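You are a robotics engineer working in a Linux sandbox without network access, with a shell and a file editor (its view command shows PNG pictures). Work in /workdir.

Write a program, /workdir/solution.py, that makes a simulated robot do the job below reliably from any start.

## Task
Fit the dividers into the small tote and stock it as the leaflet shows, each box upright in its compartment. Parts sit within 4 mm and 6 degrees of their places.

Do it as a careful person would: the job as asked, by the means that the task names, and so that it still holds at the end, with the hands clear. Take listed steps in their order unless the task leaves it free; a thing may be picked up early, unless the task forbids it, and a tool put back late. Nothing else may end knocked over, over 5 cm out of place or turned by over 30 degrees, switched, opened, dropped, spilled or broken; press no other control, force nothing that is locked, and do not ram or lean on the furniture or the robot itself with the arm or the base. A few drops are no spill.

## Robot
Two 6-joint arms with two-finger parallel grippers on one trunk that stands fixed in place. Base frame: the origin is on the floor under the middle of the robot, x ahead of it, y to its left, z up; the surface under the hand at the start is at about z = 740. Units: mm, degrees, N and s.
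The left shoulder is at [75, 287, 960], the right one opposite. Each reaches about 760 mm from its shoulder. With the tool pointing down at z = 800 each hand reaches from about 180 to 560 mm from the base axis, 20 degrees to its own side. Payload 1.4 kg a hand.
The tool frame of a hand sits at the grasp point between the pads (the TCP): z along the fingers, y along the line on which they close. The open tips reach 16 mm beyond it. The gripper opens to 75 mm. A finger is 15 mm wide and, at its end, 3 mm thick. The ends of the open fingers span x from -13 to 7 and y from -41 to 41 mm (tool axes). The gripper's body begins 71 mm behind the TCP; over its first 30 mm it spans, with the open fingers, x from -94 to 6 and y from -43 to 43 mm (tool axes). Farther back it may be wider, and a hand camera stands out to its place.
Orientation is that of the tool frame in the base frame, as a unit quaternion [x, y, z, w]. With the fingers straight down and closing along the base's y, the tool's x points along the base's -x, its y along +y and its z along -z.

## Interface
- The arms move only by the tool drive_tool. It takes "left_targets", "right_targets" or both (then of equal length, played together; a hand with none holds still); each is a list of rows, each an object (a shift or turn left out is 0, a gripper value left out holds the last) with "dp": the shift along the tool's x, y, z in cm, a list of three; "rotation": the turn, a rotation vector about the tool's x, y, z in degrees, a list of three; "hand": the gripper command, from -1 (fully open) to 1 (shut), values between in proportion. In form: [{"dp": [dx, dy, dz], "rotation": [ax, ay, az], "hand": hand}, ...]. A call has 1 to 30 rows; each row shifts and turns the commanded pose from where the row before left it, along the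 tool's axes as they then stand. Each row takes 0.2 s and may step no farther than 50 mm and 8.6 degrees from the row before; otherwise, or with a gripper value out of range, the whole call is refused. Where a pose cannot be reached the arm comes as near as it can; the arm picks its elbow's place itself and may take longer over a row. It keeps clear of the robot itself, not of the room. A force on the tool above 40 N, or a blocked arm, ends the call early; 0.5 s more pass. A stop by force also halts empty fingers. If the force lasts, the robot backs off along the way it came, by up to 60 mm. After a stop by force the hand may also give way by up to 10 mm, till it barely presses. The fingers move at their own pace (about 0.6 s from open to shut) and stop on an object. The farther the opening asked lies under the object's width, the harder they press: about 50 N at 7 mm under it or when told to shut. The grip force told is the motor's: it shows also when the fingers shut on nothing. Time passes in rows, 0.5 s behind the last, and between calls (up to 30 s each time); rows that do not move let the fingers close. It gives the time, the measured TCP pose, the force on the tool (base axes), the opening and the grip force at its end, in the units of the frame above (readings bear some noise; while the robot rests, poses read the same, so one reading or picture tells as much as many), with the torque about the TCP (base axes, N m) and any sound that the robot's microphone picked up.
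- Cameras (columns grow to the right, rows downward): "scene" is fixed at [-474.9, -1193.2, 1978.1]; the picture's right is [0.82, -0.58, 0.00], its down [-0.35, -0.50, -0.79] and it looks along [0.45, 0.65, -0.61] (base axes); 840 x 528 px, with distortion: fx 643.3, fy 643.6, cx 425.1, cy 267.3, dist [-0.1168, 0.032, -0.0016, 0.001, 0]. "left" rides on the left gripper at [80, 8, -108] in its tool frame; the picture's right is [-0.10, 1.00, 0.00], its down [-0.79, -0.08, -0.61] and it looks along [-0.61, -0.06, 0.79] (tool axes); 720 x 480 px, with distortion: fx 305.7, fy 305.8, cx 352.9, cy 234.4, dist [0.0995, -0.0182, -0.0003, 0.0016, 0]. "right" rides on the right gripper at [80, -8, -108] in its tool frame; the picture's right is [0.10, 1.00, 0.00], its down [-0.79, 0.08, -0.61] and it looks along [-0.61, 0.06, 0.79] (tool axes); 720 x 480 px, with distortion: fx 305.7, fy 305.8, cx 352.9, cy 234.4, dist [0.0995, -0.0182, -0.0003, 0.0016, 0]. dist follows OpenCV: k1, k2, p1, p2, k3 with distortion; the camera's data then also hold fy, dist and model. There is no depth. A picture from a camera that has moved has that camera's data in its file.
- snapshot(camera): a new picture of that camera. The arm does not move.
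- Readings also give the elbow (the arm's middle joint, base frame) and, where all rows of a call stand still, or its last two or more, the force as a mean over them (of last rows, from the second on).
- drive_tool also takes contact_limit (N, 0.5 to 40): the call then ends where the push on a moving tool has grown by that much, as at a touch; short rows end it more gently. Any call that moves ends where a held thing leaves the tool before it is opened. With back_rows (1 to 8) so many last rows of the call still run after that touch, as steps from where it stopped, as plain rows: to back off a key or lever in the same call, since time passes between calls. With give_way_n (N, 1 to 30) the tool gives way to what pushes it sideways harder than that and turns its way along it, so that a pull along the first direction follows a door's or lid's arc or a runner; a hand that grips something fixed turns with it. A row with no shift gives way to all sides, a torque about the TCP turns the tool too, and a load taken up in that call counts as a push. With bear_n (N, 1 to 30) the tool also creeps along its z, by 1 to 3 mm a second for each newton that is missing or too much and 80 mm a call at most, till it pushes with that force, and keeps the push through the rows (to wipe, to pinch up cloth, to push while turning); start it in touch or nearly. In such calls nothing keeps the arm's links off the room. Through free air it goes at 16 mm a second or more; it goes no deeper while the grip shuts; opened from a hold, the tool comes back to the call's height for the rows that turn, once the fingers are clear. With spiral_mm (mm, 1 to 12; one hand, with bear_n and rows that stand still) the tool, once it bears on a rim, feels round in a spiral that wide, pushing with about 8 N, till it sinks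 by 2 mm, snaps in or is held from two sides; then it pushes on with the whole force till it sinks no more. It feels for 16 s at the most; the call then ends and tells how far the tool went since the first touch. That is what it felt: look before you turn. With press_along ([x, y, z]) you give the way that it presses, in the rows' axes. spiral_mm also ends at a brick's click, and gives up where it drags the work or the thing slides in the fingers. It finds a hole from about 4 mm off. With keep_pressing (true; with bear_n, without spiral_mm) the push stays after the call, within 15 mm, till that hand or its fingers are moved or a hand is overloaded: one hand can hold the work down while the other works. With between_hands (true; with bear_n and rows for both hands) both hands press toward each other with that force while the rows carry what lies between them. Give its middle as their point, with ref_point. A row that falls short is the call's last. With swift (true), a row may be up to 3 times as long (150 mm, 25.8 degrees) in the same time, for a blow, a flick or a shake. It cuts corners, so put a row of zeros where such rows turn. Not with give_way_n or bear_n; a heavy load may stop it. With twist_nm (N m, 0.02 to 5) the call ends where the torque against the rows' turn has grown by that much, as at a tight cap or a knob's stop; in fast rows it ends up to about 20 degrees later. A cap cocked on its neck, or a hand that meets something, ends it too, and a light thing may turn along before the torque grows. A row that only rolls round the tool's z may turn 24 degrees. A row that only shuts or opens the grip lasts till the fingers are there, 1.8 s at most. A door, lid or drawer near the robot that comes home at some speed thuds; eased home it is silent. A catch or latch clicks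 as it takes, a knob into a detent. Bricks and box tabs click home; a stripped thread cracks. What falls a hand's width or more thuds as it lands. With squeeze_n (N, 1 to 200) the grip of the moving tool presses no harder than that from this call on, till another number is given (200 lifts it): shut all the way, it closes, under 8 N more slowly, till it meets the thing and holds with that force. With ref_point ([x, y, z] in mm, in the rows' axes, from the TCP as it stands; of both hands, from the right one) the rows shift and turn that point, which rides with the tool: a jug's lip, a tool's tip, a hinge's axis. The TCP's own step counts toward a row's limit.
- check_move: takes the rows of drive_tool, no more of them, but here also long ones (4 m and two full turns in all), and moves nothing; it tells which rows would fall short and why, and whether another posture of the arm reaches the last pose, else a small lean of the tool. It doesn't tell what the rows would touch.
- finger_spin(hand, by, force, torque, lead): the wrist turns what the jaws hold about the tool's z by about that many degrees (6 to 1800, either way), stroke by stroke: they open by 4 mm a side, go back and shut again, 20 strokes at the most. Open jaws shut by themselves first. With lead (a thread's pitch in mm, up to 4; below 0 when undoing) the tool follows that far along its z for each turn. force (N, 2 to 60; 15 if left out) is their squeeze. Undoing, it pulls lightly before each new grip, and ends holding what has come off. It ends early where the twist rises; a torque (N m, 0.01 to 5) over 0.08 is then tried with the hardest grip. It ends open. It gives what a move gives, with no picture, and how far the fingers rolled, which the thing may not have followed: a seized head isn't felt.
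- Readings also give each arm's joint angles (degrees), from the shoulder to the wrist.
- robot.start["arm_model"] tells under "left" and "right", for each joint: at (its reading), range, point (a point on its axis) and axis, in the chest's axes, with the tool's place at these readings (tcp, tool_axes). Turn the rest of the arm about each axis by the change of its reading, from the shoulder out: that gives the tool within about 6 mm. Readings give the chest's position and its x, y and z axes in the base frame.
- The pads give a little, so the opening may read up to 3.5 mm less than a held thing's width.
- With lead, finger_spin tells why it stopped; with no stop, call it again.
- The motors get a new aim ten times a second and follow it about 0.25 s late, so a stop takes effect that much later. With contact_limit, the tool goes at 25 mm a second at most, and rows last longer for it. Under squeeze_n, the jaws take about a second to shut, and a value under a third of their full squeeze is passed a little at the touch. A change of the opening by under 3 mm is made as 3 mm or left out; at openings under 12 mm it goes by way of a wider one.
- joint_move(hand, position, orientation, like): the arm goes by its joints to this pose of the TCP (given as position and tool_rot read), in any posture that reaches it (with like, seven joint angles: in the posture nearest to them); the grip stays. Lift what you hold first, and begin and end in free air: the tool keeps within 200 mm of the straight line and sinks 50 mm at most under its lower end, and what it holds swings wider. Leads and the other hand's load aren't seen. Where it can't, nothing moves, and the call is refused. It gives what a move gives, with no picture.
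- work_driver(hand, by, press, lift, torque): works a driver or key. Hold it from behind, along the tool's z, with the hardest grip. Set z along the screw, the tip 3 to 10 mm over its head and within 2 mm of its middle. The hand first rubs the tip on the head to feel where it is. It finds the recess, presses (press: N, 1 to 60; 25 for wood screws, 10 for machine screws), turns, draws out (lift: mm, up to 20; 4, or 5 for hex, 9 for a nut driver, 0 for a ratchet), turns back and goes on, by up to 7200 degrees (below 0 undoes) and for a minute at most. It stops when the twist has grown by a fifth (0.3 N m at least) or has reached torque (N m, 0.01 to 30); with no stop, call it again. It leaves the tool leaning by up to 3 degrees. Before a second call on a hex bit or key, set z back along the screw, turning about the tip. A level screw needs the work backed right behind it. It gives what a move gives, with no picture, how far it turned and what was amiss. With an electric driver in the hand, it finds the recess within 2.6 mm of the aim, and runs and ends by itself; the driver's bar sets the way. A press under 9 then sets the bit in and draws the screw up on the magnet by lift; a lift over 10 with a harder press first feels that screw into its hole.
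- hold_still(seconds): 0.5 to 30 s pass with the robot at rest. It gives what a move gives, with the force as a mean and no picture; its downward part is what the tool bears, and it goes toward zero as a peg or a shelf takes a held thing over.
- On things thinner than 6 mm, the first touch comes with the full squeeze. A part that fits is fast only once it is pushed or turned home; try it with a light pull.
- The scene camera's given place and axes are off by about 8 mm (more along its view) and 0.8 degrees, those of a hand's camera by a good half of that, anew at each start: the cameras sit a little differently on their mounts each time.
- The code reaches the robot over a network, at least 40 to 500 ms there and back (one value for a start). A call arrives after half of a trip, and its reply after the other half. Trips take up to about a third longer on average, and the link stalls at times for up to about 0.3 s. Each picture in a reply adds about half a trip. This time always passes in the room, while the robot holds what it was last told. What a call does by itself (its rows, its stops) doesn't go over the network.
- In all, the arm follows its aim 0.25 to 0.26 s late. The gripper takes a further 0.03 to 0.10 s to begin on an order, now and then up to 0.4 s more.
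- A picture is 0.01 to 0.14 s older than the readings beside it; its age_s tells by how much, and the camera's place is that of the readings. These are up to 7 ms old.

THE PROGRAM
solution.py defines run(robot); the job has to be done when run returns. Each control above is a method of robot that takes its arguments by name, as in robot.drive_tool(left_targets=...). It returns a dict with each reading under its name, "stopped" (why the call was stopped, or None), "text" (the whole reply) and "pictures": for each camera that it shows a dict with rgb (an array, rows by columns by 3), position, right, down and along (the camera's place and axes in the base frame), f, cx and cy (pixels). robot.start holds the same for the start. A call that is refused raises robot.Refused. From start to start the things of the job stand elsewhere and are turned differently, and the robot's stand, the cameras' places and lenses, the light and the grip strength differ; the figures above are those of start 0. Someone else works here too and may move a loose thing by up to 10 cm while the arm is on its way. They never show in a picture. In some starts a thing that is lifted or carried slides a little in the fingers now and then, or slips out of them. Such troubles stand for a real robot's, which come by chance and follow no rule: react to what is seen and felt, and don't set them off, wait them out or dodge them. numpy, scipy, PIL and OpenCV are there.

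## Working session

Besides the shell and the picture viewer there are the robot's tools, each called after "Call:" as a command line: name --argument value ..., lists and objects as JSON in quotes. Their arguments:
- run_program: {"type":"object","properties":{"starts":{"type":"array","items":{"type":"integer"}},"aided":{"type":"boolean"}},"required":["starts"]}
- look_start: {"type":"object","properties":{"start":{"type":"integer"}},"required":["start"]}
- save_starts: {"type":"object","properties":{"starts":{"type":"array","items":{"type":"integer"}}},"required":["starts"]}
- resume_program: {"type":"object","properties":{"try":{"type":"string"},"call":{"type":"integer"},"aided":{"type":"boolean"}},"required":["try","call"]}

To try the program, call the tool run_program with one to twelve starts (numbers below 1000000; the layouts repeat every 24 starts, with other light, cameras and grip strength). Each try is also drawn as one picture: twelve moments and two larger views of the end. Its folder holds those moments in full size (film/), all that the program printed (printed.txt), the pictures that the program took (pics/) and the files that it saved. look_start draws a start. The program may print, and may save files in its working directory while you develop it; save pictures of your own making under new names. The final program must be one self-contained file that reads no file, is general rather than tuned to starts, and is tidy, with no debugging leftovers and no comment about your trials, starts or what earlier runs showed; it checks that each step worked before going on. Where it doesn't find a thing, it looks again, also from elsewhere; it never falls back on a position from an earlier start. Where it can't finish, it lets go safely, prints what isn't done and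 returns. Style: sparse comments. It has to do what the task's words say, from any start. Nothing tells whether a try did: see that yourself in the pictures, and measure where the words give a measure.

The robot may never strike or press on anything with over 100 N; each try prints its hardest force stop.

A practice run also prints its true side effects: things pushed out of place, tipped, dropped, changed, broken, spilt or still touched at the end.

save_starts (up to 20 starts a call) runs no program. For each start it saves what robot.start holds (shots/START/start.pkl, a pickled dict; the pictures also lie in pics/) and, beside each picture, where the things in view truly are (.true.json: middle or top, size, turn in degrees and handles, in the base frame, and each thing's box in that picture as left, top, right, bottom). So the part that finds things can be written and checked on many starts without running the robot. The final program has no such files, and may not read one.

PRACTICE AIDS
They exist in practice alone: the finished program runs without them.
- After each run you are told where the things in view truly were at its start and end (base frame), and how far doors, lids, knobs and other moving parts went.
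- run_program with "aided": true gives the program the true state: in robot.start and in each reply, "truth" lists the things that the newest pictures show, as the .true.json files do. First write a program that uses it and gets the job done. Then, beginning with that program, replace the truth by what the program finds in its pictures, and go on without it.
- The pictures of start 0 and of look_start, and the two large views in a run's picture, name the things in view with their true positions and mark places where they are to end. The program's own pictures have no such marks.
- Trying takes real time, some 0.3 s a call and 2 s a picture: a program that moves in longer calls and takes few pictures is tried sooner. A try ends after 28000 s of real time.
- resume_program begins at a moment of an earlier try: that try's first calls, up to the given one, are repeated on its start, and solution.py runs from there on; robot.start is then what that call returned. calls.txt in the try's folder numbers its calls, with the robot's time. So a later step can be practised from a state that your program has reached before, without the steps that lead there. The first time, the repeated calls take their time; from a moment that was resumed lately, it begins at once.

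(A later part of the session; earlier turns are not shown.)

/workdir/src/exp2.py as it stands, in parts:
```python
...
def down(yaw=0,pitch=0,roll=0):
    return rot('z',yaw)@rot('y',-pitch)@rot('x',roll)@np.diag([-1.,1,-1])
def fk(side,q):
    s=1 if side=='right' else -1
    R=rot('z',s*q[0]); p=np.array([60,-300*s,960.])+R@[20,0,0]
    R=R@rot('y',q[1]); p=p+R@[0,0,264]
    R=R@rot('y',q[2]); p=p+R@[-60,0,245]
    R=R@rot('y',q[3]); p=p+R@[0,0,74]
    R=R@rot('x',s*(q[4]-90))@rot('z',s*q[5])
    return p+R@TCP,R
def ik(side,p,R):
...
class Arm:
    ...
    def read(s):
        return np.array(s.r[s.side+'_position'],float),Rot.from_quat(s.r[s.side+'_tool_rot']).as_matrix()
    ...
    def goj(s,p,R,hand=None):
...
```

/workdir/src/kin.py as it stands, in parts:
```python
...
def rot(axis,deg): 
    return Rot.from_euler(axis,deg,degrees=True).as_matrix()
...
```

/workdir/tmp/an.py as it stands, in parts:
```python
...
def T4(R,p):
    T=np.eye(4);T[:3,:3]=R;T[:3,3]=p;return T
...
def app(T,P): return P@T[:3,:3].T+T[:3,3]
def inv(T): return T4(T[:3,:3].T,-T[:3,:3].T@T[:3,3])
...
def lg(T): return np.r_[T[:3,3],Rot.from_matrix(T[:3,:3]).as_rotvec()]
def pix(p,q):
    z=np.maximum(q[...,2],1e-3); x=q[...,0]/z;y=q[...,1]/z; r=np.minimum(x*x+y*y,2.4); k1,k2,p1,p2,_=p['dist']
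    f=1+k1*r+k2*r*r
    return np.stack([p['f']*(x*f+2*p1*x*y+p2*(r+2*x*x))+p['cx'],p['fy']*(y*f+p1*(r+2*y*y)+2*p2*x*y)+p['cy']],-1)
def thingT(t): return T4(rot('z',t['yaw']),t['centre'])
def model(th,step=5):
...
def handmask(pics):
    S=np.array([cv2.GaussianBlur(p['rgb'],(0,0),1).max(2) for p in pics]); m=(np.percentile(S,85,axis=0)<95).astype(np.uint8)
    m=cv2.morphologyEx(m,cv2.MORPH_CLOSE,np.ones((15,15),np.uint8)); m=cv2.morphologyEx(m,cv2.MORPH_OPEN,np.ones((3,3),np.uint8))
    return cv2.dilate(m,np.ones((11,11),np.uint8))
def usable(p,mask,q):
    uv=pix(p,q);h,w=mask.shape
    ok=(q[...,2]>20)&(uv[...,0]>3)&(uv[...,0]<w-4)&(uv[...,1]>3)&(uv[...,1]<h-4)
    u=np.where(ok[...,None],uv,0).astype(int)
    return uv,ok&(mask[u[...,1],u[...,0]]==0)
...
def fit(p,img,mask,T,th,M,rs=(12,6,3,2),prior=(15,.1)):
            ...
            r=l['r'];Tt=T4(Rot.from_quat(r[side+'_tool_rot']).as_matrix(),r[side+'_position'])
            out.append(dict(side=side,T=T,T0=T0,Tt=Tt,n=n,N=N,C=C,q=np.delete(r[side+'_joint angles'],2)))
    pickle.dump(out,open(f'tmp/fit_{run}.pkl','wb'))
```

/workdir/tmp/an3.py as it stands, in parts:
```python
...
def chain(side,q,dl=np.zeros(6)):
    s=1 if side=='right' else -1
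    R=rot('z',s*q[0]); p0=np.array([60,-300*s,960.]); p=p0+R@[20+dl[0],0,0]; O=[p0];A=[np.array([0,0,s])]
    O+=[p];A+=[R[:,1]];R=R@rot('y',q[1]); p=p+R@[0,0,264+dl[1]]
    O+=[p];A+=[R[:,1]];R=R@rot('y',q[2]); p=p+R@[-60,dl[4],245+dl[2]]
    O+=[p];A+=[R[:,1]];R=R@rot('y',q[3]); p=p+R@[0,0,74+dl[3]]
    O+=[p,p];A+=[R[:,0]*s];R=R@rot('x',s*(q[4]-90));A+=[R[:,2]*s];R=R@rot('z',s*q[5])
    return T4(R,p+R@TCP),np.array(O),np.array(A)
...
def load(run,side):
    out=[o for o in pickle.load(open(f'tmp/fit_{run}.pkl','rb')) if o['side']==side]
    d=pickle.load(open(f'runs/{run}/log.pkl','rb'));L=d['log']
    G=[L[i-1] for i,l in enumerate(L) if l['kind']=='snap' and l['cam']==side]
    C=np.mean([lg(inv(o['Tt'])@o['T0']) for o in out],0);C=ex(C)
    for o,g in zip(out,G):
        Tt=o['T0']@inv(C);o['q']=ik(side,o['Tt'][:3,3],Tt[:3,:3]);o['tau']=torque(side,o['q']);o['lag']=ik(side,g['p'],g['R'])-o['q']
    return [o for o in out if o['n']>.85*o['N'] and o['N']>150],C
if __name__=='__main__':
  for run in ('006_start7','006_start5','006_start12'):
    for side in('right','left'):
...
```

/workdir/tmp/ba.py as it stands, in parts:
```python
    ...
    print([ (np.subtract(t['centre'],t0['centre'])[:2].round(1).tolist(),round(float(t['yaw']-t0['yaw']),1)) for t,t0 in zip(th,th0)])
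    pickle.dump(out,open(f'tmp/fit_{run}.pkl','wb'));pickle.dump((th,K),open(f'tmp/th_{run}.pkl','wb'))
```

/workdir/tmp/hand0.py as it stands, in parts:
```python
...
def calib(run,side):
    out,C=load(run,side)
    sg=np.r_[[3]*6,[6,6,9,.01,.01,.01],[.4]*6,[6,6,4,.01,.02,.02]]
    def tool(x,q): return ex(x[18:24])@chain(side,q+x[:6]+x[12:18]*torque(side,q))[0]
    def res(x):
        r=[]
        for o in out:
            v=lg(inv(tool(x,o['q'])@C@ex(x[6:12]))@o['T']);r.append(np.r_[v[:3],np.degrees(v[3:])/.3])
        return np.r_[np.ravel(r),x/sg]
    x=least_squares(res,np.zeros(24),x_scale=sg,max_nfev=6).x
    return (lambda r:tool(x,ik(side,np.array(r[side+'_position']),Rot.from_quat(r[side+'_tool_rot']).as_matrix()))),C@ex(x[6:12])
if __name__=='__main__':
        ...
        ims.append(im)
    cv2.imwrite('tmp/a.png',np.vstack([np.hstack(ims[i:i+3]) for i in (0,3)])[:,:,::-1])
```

Call:
run_program --starts '[5,12]' --aided true

```text
start 5: the program ran to its end; ended at 135 s after 133 calls; force stops 0; side effects: none; picture: runs/008_start5/film.png
truly, at the start (base frame, mm): small tote middle [455.0, 41.0, 775.0], turned 94.0 degrees; long divider middle [245.0, -16.0, 776.0], turned -80.0 degrees; long divider middle [288.0, -8.0, 776.0], turned -80.0 degrees; short divider middle [467.0, 337.0, 776.0], turned -68.0 degrees; short divider middle [507.0, 353.0, 776.0], turned -68.0 degrees; short divider middle [548.0, 370.0, 776.0], turned -68.0 degrees; candle bulb box middle [311.0, -328.0, 788.0], turned 28.0 degrees; candle bulb box middle [264.0, 224.0, 788.0], turned 147.0 degrees; gauze box middle [605.0, -380.0, 787.0], turned 44.0 degrees; loose tea box middle [244.0, -437.0, 786.0], turned 143.0 degrees; hand cream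 box middle [513.0, -208.0, 784.0], turned -117.0 degrees; ear plug box middle [426.0, -484.0, 783.0], turned 20.0 degrees; loose tea box middle [291.0, 365.0, 786.0], turned -119.0 degrees; hand cream box middle [419.0, -197.0, 784.0], turned 39.0 degrees; ear plug box middle [419.0, -336.0, 783.0], turned 94.0 degrees; small battery box middle [635.0, -260.0, 782.0], turned -65.0 degrees
truly, at the end (base frame, mm): small tote middle [433.0, 40.0, 775.0], turned 92.0 degrees; long divider middle [245.0, -16.0, 776.0], turned -80.0 degrees; long divider middle [288.0, -8.0, 776.0], turned -80.0 degrees; short divider middle [467.0, 337.0, 776.0], turned -68.0 degrees; short divider middle [507.0, 353.0, 776.0], turned -68.0 degrees; short divider middle [548.0, 370.0, 776.0], turned -68.0 degrees; candle bulb box middle [311.0, -328.0, 788.0], turned 28.0 degrees; candle bulb box middle [264.0, 224.0, 788.0], turned 147.0 degrees; gauze box middle [605.0, -380.0, 787.0], turned 44.0 degrees; loose tea box middle [244.0, -437.0, 786.0], turned 143.0 degrees; hand cream box middle [513.0, -208.0, 784.0], turned -117.0 degrees; ear plug box middle [426.0, -484.0, 783.0], turned 20.0 degrees; loose tea box middle [291.0, 365.0, 786.0], turned -119.0 degrees; hand cream box middle [419.0, -197.0, 784.0], turned 39.0 degrees; ear plug box middle [419.0, -336.0, 783.0], turned 94.0 degrees; small battery box middle [635.0, -260.0, 782.0], turned -65.0 degrees
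3 stopped in row 3 (right hand): the force on the tool changed by as much as was asked; the commanded pose now lies on the row's line, as far along as the tool got [433.7, 24.6, 793.4] [0.1, 0.5, -0.6]
[433.7, 24.7, 793.4] [0.6, -0.2, 0.2]
up [433.7  24.6 823.4] [431.5, 22.7, 814.1] [-1.6, -0.1, -2.4]
jm [436.9, 26.6, 800.6] [-1.0, -0.6, 1.5] 106.7
6 stopped in row 15 (right hand): the force on the tool changed by as much as was asked; the commanded pose now lies on the row's line, as far along as the tool got [435.5, 25.5, 763.1] [-0.7, -0.4, 0.8]
[435.5, 25.5, 763.2] [-0.1, 0.0, 0.4]
up [435.5  25.5 793.1] [431.3, 22.6, 780.6] [-3.3, -1.8, -1.9]
jm [431.7, 20.7, 783.2] [1.1, 0.6, 0.5] 114.3
12 None [436.5, 24.8, 762.0] [-1.1, -1.5, 6.1]
[436.4, 24.9, 762.2] [-1.2, -0.1, 5.6]
up [436.5  24.8 792. ] [430.8, 20.4, 765.5] [-1.7, -0.3, -1.0]
jm [430.2, 19.8, 778.5] [-0.4, 0.2, -1.4] 121.8
pull None [342.4, 23.4, 806.2] [5.0, 2.5, 2.3]

start 12: the program ran to its end; ended at 158 s after 133 calls; force stops 0; side effects: none; picture: runs/008_start12/film.png
truly, at the start (base frame, mm): small tote middle [535.0, -99.0, 775.0], turned -82.0 degrees; long divider middle [283.0, -121.0, 776.0], turned -89.0 degrees; long divider middle [327.0, -120.0, 776.0], turned -89.0 degrees; short divider middle [552.0, 197.0, 776.0], turned -101.0 degrees; short divider middle [595.0, 188.0, 776.0], turned -101.0 degrees; short divider middle [638.0, 179.0, 776.0], turned -101.0 degrees; candle bulb box middle [391.0, -461.0, 788.0], turned 127.0 degrees; candle bulb box middle [348.0, 110.0, 788.0], turned -130.0 degrees; gauze box middle [596.0, -469.0, 787.0], turned -102.0 degrees; loose tea box middle [336.0, -563.0, 786.0], turned 27.0 degrees; hand cream box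 middle [575.0, -327.0, 784.0], turned 87.0 degrees; ear plug box middle [691.0, -391.0, 783.0], turned -179.0 degrees; loose tea box middle [449.0, 148.0, 786.0], turned -164.0 degrees; hand cream box middle [425.0, -323.0, 784.0], turned -102.0 degrees; ear plug box middle [299.0, -473.0, 783.0], turned -156.0 degrees; small battery box middle [553.0, -559.0, 782.0], turned 100.0 degrees
truly, at the end (base frame, mm): small tote middle [511.0, -103.0, 775.0], turned -85.0 degrees; long divider middle [283.0, -121.0, 776.0], turned -89.0 degrees; long divider middle [327.0, -120.0, 776.0], turned -89.0 degrees; short divider middle [552.0, 197.0, 776.0], turned -101.0 degrees; short divider middle [595.0, 188.0, 776.0], turned -101.0 degrees; short divider middle [638.0, 179.0, 776.0], turned -101.0 degrees; candle bulb box middle [391.0, -461.0, 788.0], turned 127.0 degrees; candle bulb box middle [348.0, 110.0, 788.0], turned -130.0 degrees; gauze box middle [596.0, -469.0, 787.0], turned -102.0 degrees; loose tea box middle [336.0, -563.0, 786.0], turned 27.0 degrees; hand cream box middle [575.0, -327.0, 784.0], turned 87.0 degrees; ear plug box middle [691.0, -391.0, 783.0], turned -179.0 degrees; loose tea box middle [449.0, 148.0, 786.0], turned -164.0 degrees; hand cream box middle [425.0, -323.0, 784.0], turned -102.0 degrees; ear plug box middle [299.0, -473.0, 783.0], turned -156.0 degrees; small battery box middle [553.0, -559.0, 782.0], turned 100.0 degrees
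3 stopped in row 4 (right hand): the force on the tool changed by as much as was asked; the commanded pose now lies on the row's line, as far along as the tool got [514.3, -115.9, 786.3] [-1.9, 0.0, -1.0]
[514.3, -116.4, 784.8] [3.4, 0.6, 0.0]
up [ 514.3 -115.9  816.3] [509.5, -118.4, 805.1] [-0.5, -0.5, -1.2]
jm [516.7, -115.3, 796.8] [0.0, -0.3, 1.5] 128.1
6 stopped in row 15 (right hand): the force on the tool changed by as much as was asked; the commanded pose now lies on the row's line, as far along as the tool got [517.9, -114.7, 762.1] [-1.4, -0.5, 1.3]
[518.0, -114.7, 762.2] [-0.6, -0.1, 0.8]
up [ 517.9 -114.7  792.1] [514.1, -115.7, 778.4] [-2.6, -1.0, -1.8]
jm [514.0, -117.2, 783.0] [6.3, 2.8, -0.8] 136.3
12 None [517.7, -116.0, 760.9] [-0.9, -0.8, 3.7]
[517.7, -116.0, 760.9] [-1.5, -0.3, 4.5]
up [ 517.7 -116.   790.9] [511.7, -118.5, 765.9] [-1.5, -0.3, -0.1]
jm [509.5, -119.5, 778.4] [0.1, 1.2, -0.9] 144.4
pull None [422.5, -117.2, 806.8] [5.6, 1.3, 1.1]
```

```bash
cd /workdir; cat > tmp/fr.py <<'E'
from an3 import *
def qread(side,r):
    q0=np.delete(r[side+'_joint angles'],2);T=T4(Rot.from_quat(r[side+'_tool_rot']).as_matrix(),r[side+'_position'])
    def res(q):
        F=chain(side,q)[0];return np.r_[(q-q0)/.05,(F[:3,3]-T[:3,3])/.1,np.degrees(Rot.from_matrix(F[:3,:3].T@T[:3,:3]).as_rotvec())/.05]
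    return least_squares(res,q0).x
if __name__=='__main__':
  im=np.full((900,1500,3),255,np.uint8)
  for row,run in enumerate(('008_start5','008_start12')):
    L=pickle.load(open(f'runs/{run}/log.pkl','rb'))['log'];mk=[i for i,l in enumerate(L) if l['kind']=='mark']
    G=[l for l in L[mk[0]-1:mk[2]] if l['kind']=='go']
    C=np.array([ik('right',l['p'],l['R']) for l in G]);Q=np.array([qread('right',l['r']) for l in G]);print(C[0],[l['r']['time'] for l in G[:4]])
    for j in range(6):
        x0=(j%3)*500;y0=row*450+(j//3)*225+112
        for A,col in((C,(0,0,0)),(Q,(0,0,255))):
            pts=np.c_[x0+np.arange(len(A))*4.1+5,y0-(A[:,j]-C[0,j])*42].astype(np.int32);cv2.polylines(im,[pts],False,col,1,cv2.LINE_AA)
        cv2.putText(im,f'J{j+1}',(x0+220,y0),0,.5,(255,0,0))
        d=np.diff(Q[:,j]);s=np.sign(np.diff(C[:,j]));lag=(C-Q)[1:,j];mv=d*s>.04
        for a,b in((0,90),(90,200)):
            m=np.zeros(len(d),bool);m[a:b]=1
            print(j+1,'lag+ %.2f±%.2f lag- %.2f±%.2f maxstep %.2f'%(lag[m&mv&(s>0)].mean(),lag[m&mv&(s>0)].std(),lag[m&mv&(s<0)].mean(),lag[m&mv&(s<0)].std(),abs(d[m]).max()),end=' | ')
        print()
  cv2.imwrite('tmp/a.png',im)
E
python3 tmp/fr.py
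```

```text
[ 40.52  52.53  45.71  71.89  78.65 -48.5 ] [8.8, 9.6, 10.4, 11.2]
1 lag+ 0.29±0.11 lag- -0.25±0.13 maxstep 0.45 | 1 lag+ 0.28±0.14 lag- -0.23±0.11 maxstep 0.58 | 
2 lag+ 0.52±0.20 lag- -0.42±0.43 maxstep 0.98 | 2 lag+ 0.51±0.33 lag- -0.69±0.33 maxstep 0.81 | 
3 lag+ 0.14±0.41 lag- -0.09±0.29 maxstep 1.47 | 3 lag+ 0.18±0.25 lag- -0.33±0.28 maxstep 1.10 | 
4 lag+ -0.08±0.22 lag- -0.13±0.29 maxstep 1.13 | 4 lag+ 0.10±0.21 lag- -0.34±0.18 maxstep 0.87 | 
5 lag+ 0.26±0.19 lag- -0.31±0.12 maxstep 0.64 | 5 lag+ 0.29±0.21 lag- -0.35±0.14 maxstep 0.74 | 
6 lag+ 0.35±0.19 lag- -0.33±0.20 maxstep 0.59 | 6 lag+ 0.48±0.15 lag- -0.30±0.18 maxstep 0.92 | 
[ 21.63  53.23  44.24  76.89  76.08 -67.68] [8.2, 9.2, 10.2, 11.1]
1 lag+ 0.31±0.09 lag- -0.25±0.12 maxstep 0.38 | 1 lag+ 0.24±0.12 lag- -0.21±0.10 maxstep 0.52 | 
2 lag+ 0.58±0.29 lag- -0.46±0.51 maxstep 1.09 | 2 lag+ 0.65±0.21 lag- -1.02±0.30 maxstep 0.79 | 
3 lag+ 0.06±0.53 lag- -0.06±0.37 maxstep 1.38 | 3 lag+ 0.75±0.27 lag- -0.26±0.60 maxstep 1.69 | 
4 lag+ 0.07±0.31 lag- -0.24±0.35 maxstep 1.30 | 4 lag+ 0.28±0.33 lag- -0.63±0.21 maxstep 1.27 | 
5 lag+ 0.32±0.19 lag- -0.28±0.21 maxstep 0.62 | 5 lag+ 0.40±0.18 lag- -0.29±0.16 maxstep 0.74 | 
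6 lag+ 0.41±0.16 lag- -0.37±0.16 maxstep 0.71 | 6 lag+ 0.37±0.13 lag- -0.25±0.17 maxstep 0.62 | 
```

View /workdir/tmp/a.png

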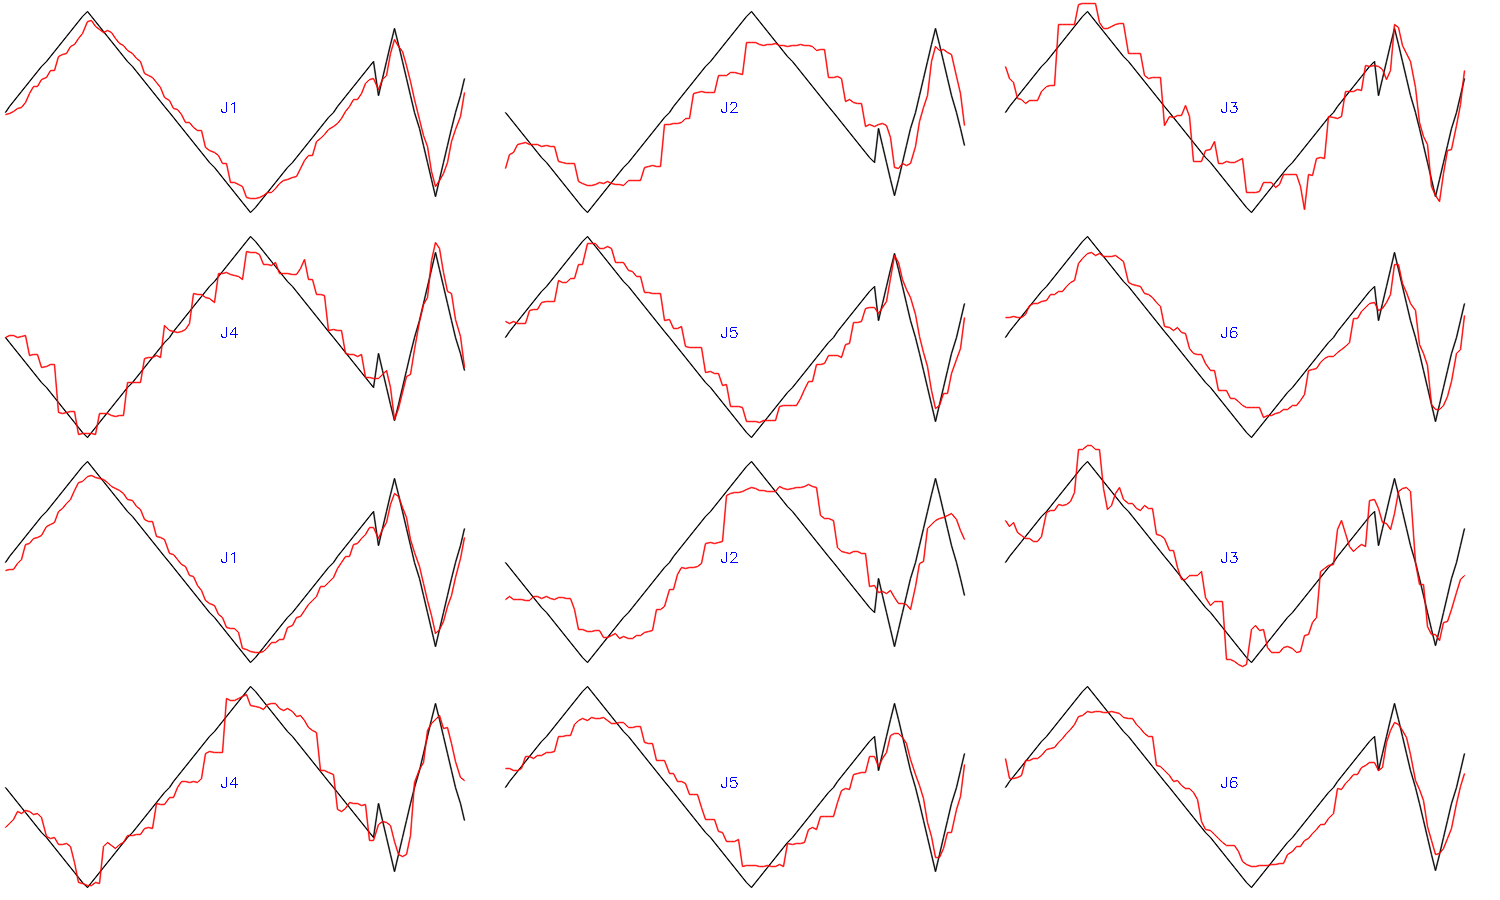

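```bash
cd /workdir; cat >> src/exp2.py <<'E'
def rows_q(a,Q,hand=None,**kw):
    W=[(a.p,a.R)]+[fk(a.side,q) for q in Q]
    rows=[{'dp':(u[1].T@(v[0]-u[0])/10).tolist(),'rotation':Rot.from_matrix(u[1].T@v[1]).as_rotvec(degrees=True).tolist()} for u,v in zip(W,W[1:])]
    a.r=a.robot.drive_tool(**{a.side+'_targets':rows},**kw); a.p,a.R=W[-1]
def jac(side,q):
    p,R=fk(side,q);J=[]
    for e in np.eye(6)*.01:
        p2,R2=fk(side,q+e);J.append(np.r_[p2-p,Rot.from_matrix(R2@R.T).as_rotvec(degrees=True)]/.01)
    return np.array(J).T
def qread(a):
    q=np.delete(a.r[a.side+'_joint angles'],2);p,R=fk(a.side,q);pr,Rr=a.read()
    e=np.r_[pr-p,Rot.from_matrix(Rr@R.T).as_rotvec(degrees=True)];J=jac(a.side,q);w=np.array([.1]*3+[.05]*3)**-2
    return q+np.linalg.solve(J.T@(J*w[:,None])+np.eye(6)/.05**2,J.T@(w*e))
E
cat src/exp2.py > solution.py; cat >> solution.py <<'E'
def run(robot):
    a=Arm(robot,'right');L=Arm(robot,'left');S='right';out=[]
    F=np.array([.3,.7,.45,.3,.32,.36])
    def err(p,R):
        pr,Rr=a.read();return np.r_[pr-p,Rot.from_matrix(Rr@R.T).as_rotvec(degrees=True)]
    try:
        L.goj([200,560,1000],down(60))
        for ip,(p0,R) in enumerate((([470,-30,905],down(90,15)),([420,-120,900],down(90,0)),([480,20,900],down(0,35)))):
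          p0=np.array(p0,float)
          for st in ('int','band','dith','dith2','dithS','open'):
            a.goj(p0+[-30,-20,25],R);a.goj(p0,R);qc=ik(S,p0,R);qt0=qc.copy();E=[];b=np.zeros(6)
            for k in range(16):
                p=p0+[0,0,-2.5*max(0,k-5)];qt=ik(S,p,R);q=qread(a);e=qt0-q
                if st=='int': qc=qc+qt-qt0+.6*e;rows_q(a,[qc])
                elif st=='open': rows_q(a,[qt])
                elif st=='band':
                    e=qt-q;lag=qc-q
                    n=np.where(abs(e)<.08,q+np.clip(lag,-F*.7,F*.7),np.where(lag*np.sign(e)>.6*F,qc+.8*e,qt+np.sign(e)*F*.8));qc=n;rows_q(a,[qc])
                else:
                    if k: b=b+.4*e
                    amp={'dith':[1.6,-1.6,1.3,-1.1,.9,-.7,.4,0],'dith2':[3,-3,2.6,-2.2,1.8,-1.4,1,-.5,0],'dithS':[1.5,1.5,-1.3,-1.3,1,1,-.7,-.7,.3,0]}[st]
                    rows_q(a,[qt+b+m*F*[1,1,-1,1,1,1] for m in amp])
                qt0=qt;E.append(err(p,R))
            out.append((ip,st,np.array(E)))
    finally:
        pickle.dump(out,open('servo.pkl','wb'))
E
```

```text
(no output)
```

Call:
run_program --starts '[5,16]' --aided true

```text
start 5: the program ran to its end; ended at 511 s after 325 calls; force stops 0; side effects: none; picture: runs/009_start5/film.png
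truly, at the start (base frame, mm): small tote middle [455.0, 41.0, 775.0], turned 94.0 degrees; long divider middle [245.0, -16.0, 776.0], turned -80.0 degrees; long divider middle [288.0, -8.0, 776.0], turned -80.0 degrees; short divider middle [467.0, 337.0, 776.0], turned -68.0 degrees; short divider middle [507.0, 353.0, 776.0], turned -68.0 degrees; short divider middle [548.0, 370.0, 776.0], turned -68.0 degrees; candle bulb box middle [311.0, -328.0, 788.0], turned 28.0 degrees; candle bulb box middle [264.0, 224.0, 788.0], turned 147.0 degrees; gauze box middle [605.0, -380.0, 787.0], turned 44.0 degrees; loose tea box middle [244.0, -437.0, 786.0], turned 143.0 degrees; hand cream box middle [513.0, -208.0, 784.0], turned -117.0 degrees; ear plug box middle [426.0, -484.0, 783.0], turned 20.0 degrees; loose tea box middle [291.0, 365.0, 786.0], turned -119.0 degrees; hand cream box middle [419.0, -197.0, 784.0], turned 39.0 degrees; ear plug box middle [419.0, -336.0, 783.0], turned 94.0 degrees; small battery box middle [635.0, -260.0, 782.0], turned -65.0 degrees
truly, at the end (base frame, mm): small tote middle [455.0, 41.0, 775.0], turned 94.0 degrees; long divider middle [245.0, -16.0, 776.0], turned -80.0 degrees; long divider middle [288.0, -8.0, 776.0], turned -80.0 degrees; short divider middle [467.0, 337.0, 776.0], turned -68.0 degrees; short divider middle [507.0, 353.0, 776.0], turned -68.0 degrees; short divider middle [548.0, 370.0, 776.0], turned -68.0 degrees; candle bulb box middle [311.0, -328.0, 788.0], turned 28.0 degrees; candle bulb box middle [264.0, 224.0, 788.0], turned 147.0 degrees; gauze box middle [605.0, -380.0, 787.0], turned 44.0 degrees; loose tea box middle [244.0, -437.0, 786.0], turned 143.0 degrees; hand cream box middle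 [513.0, -208.0, 784.0], turned -117.0 degrees; ear plug box middle [426.0, -484.0, 783.0], turned 20.0 degrees; loose tea box middle [291.0, 365.0, 786.0], turned -119.0 degrees; hand cream box middle [419.0, -197.0, 784.0], turned 39.0 degrees; ear plug box middle [419.0, -336.0, 783.0], turned 94.0 degrees; small battery box middle [635.0, -260.0, 782.0], turned -65.0 degrees

start 16: the program ran to its end; ended at 547 s after 325 calls; force stops 0; side effects: none; picture: runs/009_start16/film.png
truly, at the start (base frame, mm): small tote middle [451.0, 91.0, 775.0], turned -90.0 degrees; long divider middle [265.0, 79.0, 776.0], turned -87.0 degrees; long divider middle [309.0, 82.0, 776.0], turned -87.0 degrees; short divider middle [448.0, 417.0, 776.0], turned -119.0 degrees; short divider middle [486.0, 396.0, 776.0], turned -119.0 degrees; short divider middle [525.0, 374.0, 776.0], turned -119.0 degrees; candle bulb box middle [336.0, -460.0, 788.0], turned 105.0 degrees; candle bulb box middle [267.0, 299.0, 788.0], turned 92.0 degrees; gauze box middle [346.0, -384.0, 787.0], turned 84.0 degrees; loose tea box middle [321.0, -295.0, 786.0], turned 163.0 degrees; hand cream box middle [291.0, -117.0, 784.0], turned 12.0 degrees; ear plug box middle [235.0, -303.0, 783.0], turned 1.0 degrees; loose tea box middle [319.0, 440.0, 786.0], turned -163.0 degrees; hand cream box middle [521.0, -132.0, 784.0], turned -103.0 degrees; ear plug box middle [610.0, -253.0, 783.0], turned -27.0 degrees; small battery box middle [536.0, -391.0, 782.0], turned 72.0 degrees
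truly, at the end (base frame, mm): small tote middle [451.0, 91.0, 775.0], turned -90.0 degrees; long divider middle [265.0, 79.0, 776.0], turned -87.0 degrees; long divider middle [309.0, 82.0, 776.0], turned -87.0 degrees; short divider middle [448.0, 417.0, 776.0], turned -119.0 degrees; short divider middle [486.0, 396.0, 776.0], turned -119.0 degrees; short divider middle [525.0, 374.0, 776.0], turned -119.0 degrees; candle bulb box middle [336.0, -460.0, 788.0], turned 105.0 degrees; candle bulb box middle [267.0, 299.0, 788.0], turned 92.0 degrees; gauze box middle [346.0, -384.0, 787.0], turned 84.0 degrees; hand cream box middle [291.0, -117.0, 784.0], turned 12.0 degrees; loose tea box middle [319.0, 440.0, 786.0], turned -163.0 degrees; hand cream box middle [521.0, -132.0, 784.0], turned -103.0 degrees; ear plug box middle [610.0, -253.0, 783.0], turned -27.0 degrees; small battery box middle [536.0, -391.0, 782.0], turned 72.0 degrees; small battery box middle [319.0, -209.0, 782.0], turned 139.0 degrees; divider stand middle [287.0, 80.0, 751.0], turned -87.0 degrees
```

```bash
cd /workdir; cat > tmp/sv.py <<'E'
import pickle,numpy as np,glob,sys
np.set_printoptions(precision=2,suppress=True,linewidth=200)
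D={}
for f in glob.glob(f'runs/{sys.argv[1]}_*/servo.pkl'):
    for ip,st,E in pickle.load(open(f,'rb')): D.setdefault(st,[]).append(E)
for st,E in D.items():
    E=np.array(E);print('%6s'%st,'hold rms',np.sqrt((E[:,2:6]**2).mean((0,1))),'desc rms',np.sqrt((E[:,6:]**2).mean((0,1))),'max',abs(E[:,6:]).max((0,1)))
E
python3 tmp/sv.py 009
```

```text
   int hold rms [1.   0.73 2.19 0.15 0.32 0.12] desc rms [0.73 0.63 2.21 0.16 0.24 0.1 ] max [ 2.6   1.7  11.9   0.62  0.89  0.21]
  band hold rms [0.71 0.8  1.25 0.13 0.19 0.14] desc rms [0.95 0.73 1.72 0.16 0.22 0.13] max [2.6  1.8  4.4  0.36 0.53 0.31]
  dith hold rms [0.55 0.51 1.4  0.15 0.16 0.1 ] desc rms [0.56 0.53 1.18 0.13 0.15 0.11] max [1.5  1.4  4.4  0.33 0.45 0.22]
 dith2 hold rms [0.81 0.56 1.52 0.15 0.18 0.1 ] desc rms [0.63 0.51 1.09 0.11 0.12 0.1 ] max [1.5  1.5  4.4  0.3  0.41 0.18]
 dithS hold rms [0.8  0.51 1.43 0.12 0.13 0.16] desc rms [0.66 0.52 1.65 0.16 0.18 0.12] max [1.6  1.6  5.3  0.44 0.42 0.25]
  open hold rms [1.65 1.16 5.76 0.55 0.68 0.09] desc rms [1.78 1.43 9.43 0.62 0.76 0.12] max [ 3.3   3.7  14.8   1.09  1.11  0.19]
```

```bash
cd /workdir; cat > tmp/geo.py <<'E'
from hand0 import *
fr,Cr=calib('006_start7','right');fl,Cl=calib('006_start7','left');th,K=pickle.load(open('tmp/th_006_start7.pkl','rb'));M=model(th,3)
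d6=pickle.load(open('runs/006_start7/log.pkl','rb'));masks={s:handmask([l['pic'] for l in d6['log'] if l['kind']=='snap' and l['cam']==s]) for s in('right','left')}
d=pickle.load(open('runs/005_start7/log.pkl','rb'));S=[l for l in d['log'] if l['kind']=='snap'];V=[]
for l in S:
    s=l['cam'];p=dict(l['pic']);p['cx']-=.25;p['cy']-=.35;T0=(fr(l['r'])@Cr) if s=='right' else fl(l['r'])@Cl
    T,n,N,_=fit(p,p['rgb'].astype(np.float32),masks[s],T0,th,M,(5,3,2,2),(2,.01));print(n,N,lg(inv(T0)@T)[:3]);V.append((p,T))
pickle.dump((V,th),open('tmp/views.pkl','wb'))
E
python3 tmp/geo.py; cat > tmp/geo2.py <<'E'
from an import *
V,th=pickle.load(open('tmp/views.pkl','rb'))
def rect(i,T,o,a,b,ur,vr,sc,grid):
    p,Tc=V[i];u,v=np.meshgrid(np.arange(*ur,1/sc),np.arange(vr[1],vr[0],-1/sc));P=np.array(o)+u[...,None]*a+v[...,None]*b
    uv=pix(p,app(inv(Tc)@T,P)).astype(np.float32);im=cv2.remap(p['rgb'],uv[...,0],uv[...,1],cv2.INTER_CUBIC).astype(float)
    lo,hi=np.percentile(im,[1,99]);im=np.clip((im-lo)/(hi-lo)*255,0,255).astype(np.uint8)
    for x in range(int(np.ceil(ur[0]/grid)*grid),ur[1],grid):
        cv2.putText(im,str(x),(int((x-ur[0])*sc),12),0,.4,(255,255,0))
        for y in range(int(np.ceil(vr[0]/grid)*grid),vr[1],grid): cv2.circle(im,(int((x-ur[0])*sc),int((vr[1]-y)*sc)),1,(255,0,0),-1)
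    for y in range(int(np.ceil(vr[0]/grid)*grid),vr[1],grid): cv2.putText(im,str(y),(0,int((vr[1]-y)*sc)),0,.4,(255,255,0))
    return im
X,Y,Z=np.eye(3)
def fr(t): T=thingT(t)@T4(rot('z',90),[0,0,0]);T[2,3]=0;return T
if __name__=='__main__':
    Tt=fr(th[0]);Tt[2,3]=740
    ims=[rect(2,Tt,[0,139,0],X,Z,(15,50),(-2,74),9,5),rect(1,Tt,[0,139,0],X,Z,(-50,-15),(-2,74),9,5),rect(5,Tt,[0,-139,0],X,Z,(15,50),(-2,74),9,5),
      rect(3,Tt,[-27,0,0],Y,Z,(125,160),(-2,74),9,5),rect(3,Tt,[27,0,0],Y,Z,(-160,-125),(-2,74),9,5)]
    a=np.hstack(ims)
    TL=fr(th[1]);TL[2,3]=746;TS=fr(th[3]);TS[2,3]=746
    b=rect(8,TL,[-1.5,0,0],Y,Z,(-157,158),(-8,66),5,10);c=rect(11,TS,[-1.5,0,0],Y,Z,(-105,105),(-8,66),7.5,5)
    cv2.imwrite('tmp/a.png',np.vstack([a,b,c])[:,:,::-1])
E
python3 tmp/geo2.py
```

```text
518 625 [-0.4   2.03 -0.49]
139 169 [-2.96  0.07  0.54]
44 111 [-0.28 -0.57 -0.18]
217 407 [ 1.5   2.18 -0.1 ]
328 424 [ 0.42 -0.89 -2.13]
114 139 [ 1.2  -0.01 -1.16]
591 664 [2.46 0.97 0.85]
670 693 [-0.43  0.08  0.91]
440 456 [-0.79 -0.05 -0.4 ]
399 405 [-0.21 -0.88 -0.23]
505 510 [-0.1  -0.62  0.76]
421 422 [ 0.94 -0.02  0.93]
452 474 [ 0.33 -1.98 -1.22]
526 562 [-0.05  1.01  1.06]
```

View /workdir/tmp/a.png

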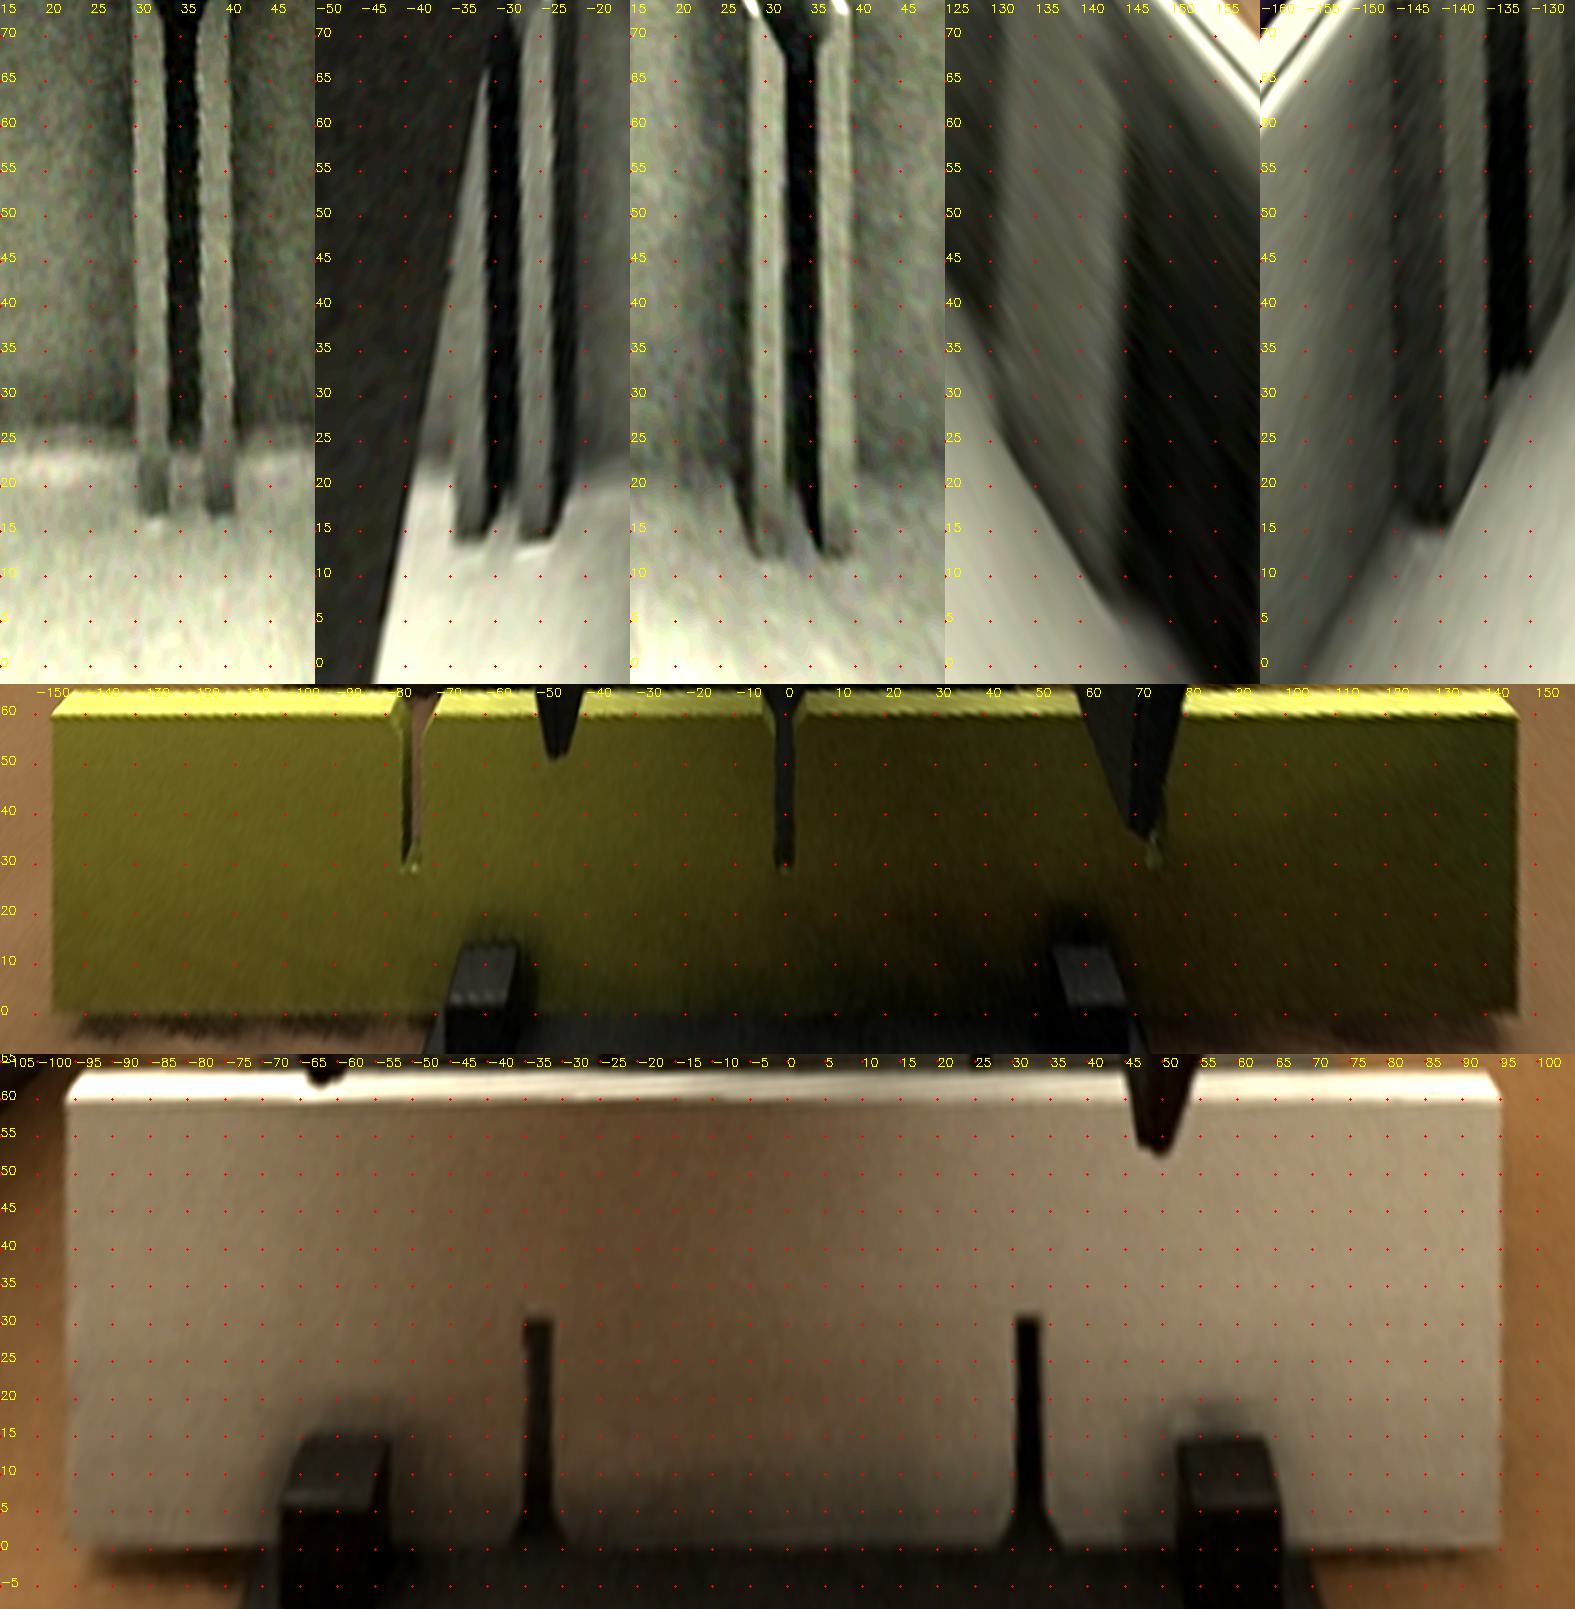

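```bash
cd /workdir; cat > tmp/geo3.py <<'E'
from an import *
X,Y,Z=np.eye(3)
V=[]
for run in('006_start7','006_start5'):
    d=pickle.load(open(f'runs/{run}/log.pkl','rb'));out=pickle.load(open(f'tmp/fit_{run}.pkl','rb'));th,K=pickle.load(open(f'tmp/th_{run}.pkl','rb'))
    S=[l for side in('right','left') for l in d['log'] if l['kind']=='snap' and l['cam']==side]
    masks={s:handmask([l['pic'] for l in S if l['cam']==s]) for s in('right','left')}
    t=th[0];Tt=T4(rot('z',t['yaw']%180-90),[*t['centre'][:2],740])
    for l,o in zip(S,out):
        if o['n']<.85*o['N']: continue
        p=dict(l['pic']);k=K[l['cam']];p['f']*=1+k[0];p['fy']*=1+k[0];p['cx']+=k[1];p['cy']+=k[2]
        V.append((p,inv(o['T'])@Tt,masks[l['cam']],run))
def avg(o,a,b,ur,vr,sc,grid,cond,sym=((1,1),)):
    u,v=np.meshgrid(np.arange(*ur,1/sc),np.arange(vr[1],vr[0],-1/sc));P0=np.array(o)+u[...,None]*a+v[...,None]*b;acc=0;n=0
    for sx,sy in sym:
      P=P0*[sx,sy,1]
      for p,T,m,run in V:
        c=inv(T)[:3,3]*[sx,sy,1]
        if not cond(c-P0.mean((0,1))): continue
        uv,ok=usable(p,m,app(T,P[::20,::20]))
        if not ok.all(): continue
        uv=pix(p,app(T,P)).astype(np.float32);im=cv2.remap(p['rgb'],uv[...,0],uv[...,1],cv2.INTER_CUBIC).astype(float);acc=acc+im/im.mean();n+=1
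    im=acc;lo,hi=np.percentile(im,[1,99]);im=np.clip((im-lo)/(hi-lo)*255,0,255).astype(np.uint8);print(n,end=' ')
    for x in range(int(np.ceil(ur[0]/grid)*grid),ur[1],grid):
        cv2.putText(im,str(x),(int((x-ur[0])*sc),12),0,.35,(255,255,0))
        for y in range(int(np.ceil(vr[0]/grid)*grid),vr[1],grid): cv2.circle(im,(int((x-ur[0])*sc),int((vr[1]-y)*sc)),1,(255,0,0),-1)
    for y in range(int(np.ceil(vr[0]/grid)*grid),vr[1],grid): cv2.putText(im,str(y),(0,int((vr[1]-y)*sc)),0,.4,(255,255,0))
    return im
if __name__=='__main__':
    S4=((1,1),(-1,1),(1,-1),(-1,-1))
    a=np.hstack([avg([0,y,0],X,Z,(18,48),(-2,74),8,5,lambda c:c[1]<-100 and np.linalg.norm(c)<420 and abs(c[0])<200,S4) for y in (137,139,141,143,145,147)])
    b=np.hstack([avg([0,0,z],X,Y,(18,48),(128,160),8,5,lambda c:c[1]<-20 and np.linalg.norm(c)<420,S4) for z in (3,6,58,61,64,70)])
    cv2.imwrite('tmp/a.png',np.vstack([a,b])[:,:,::-1])
E
python3 tmp/geo3.py
```

```text
6 5 5 5 5 5 58 59 89 93 94 97 
```

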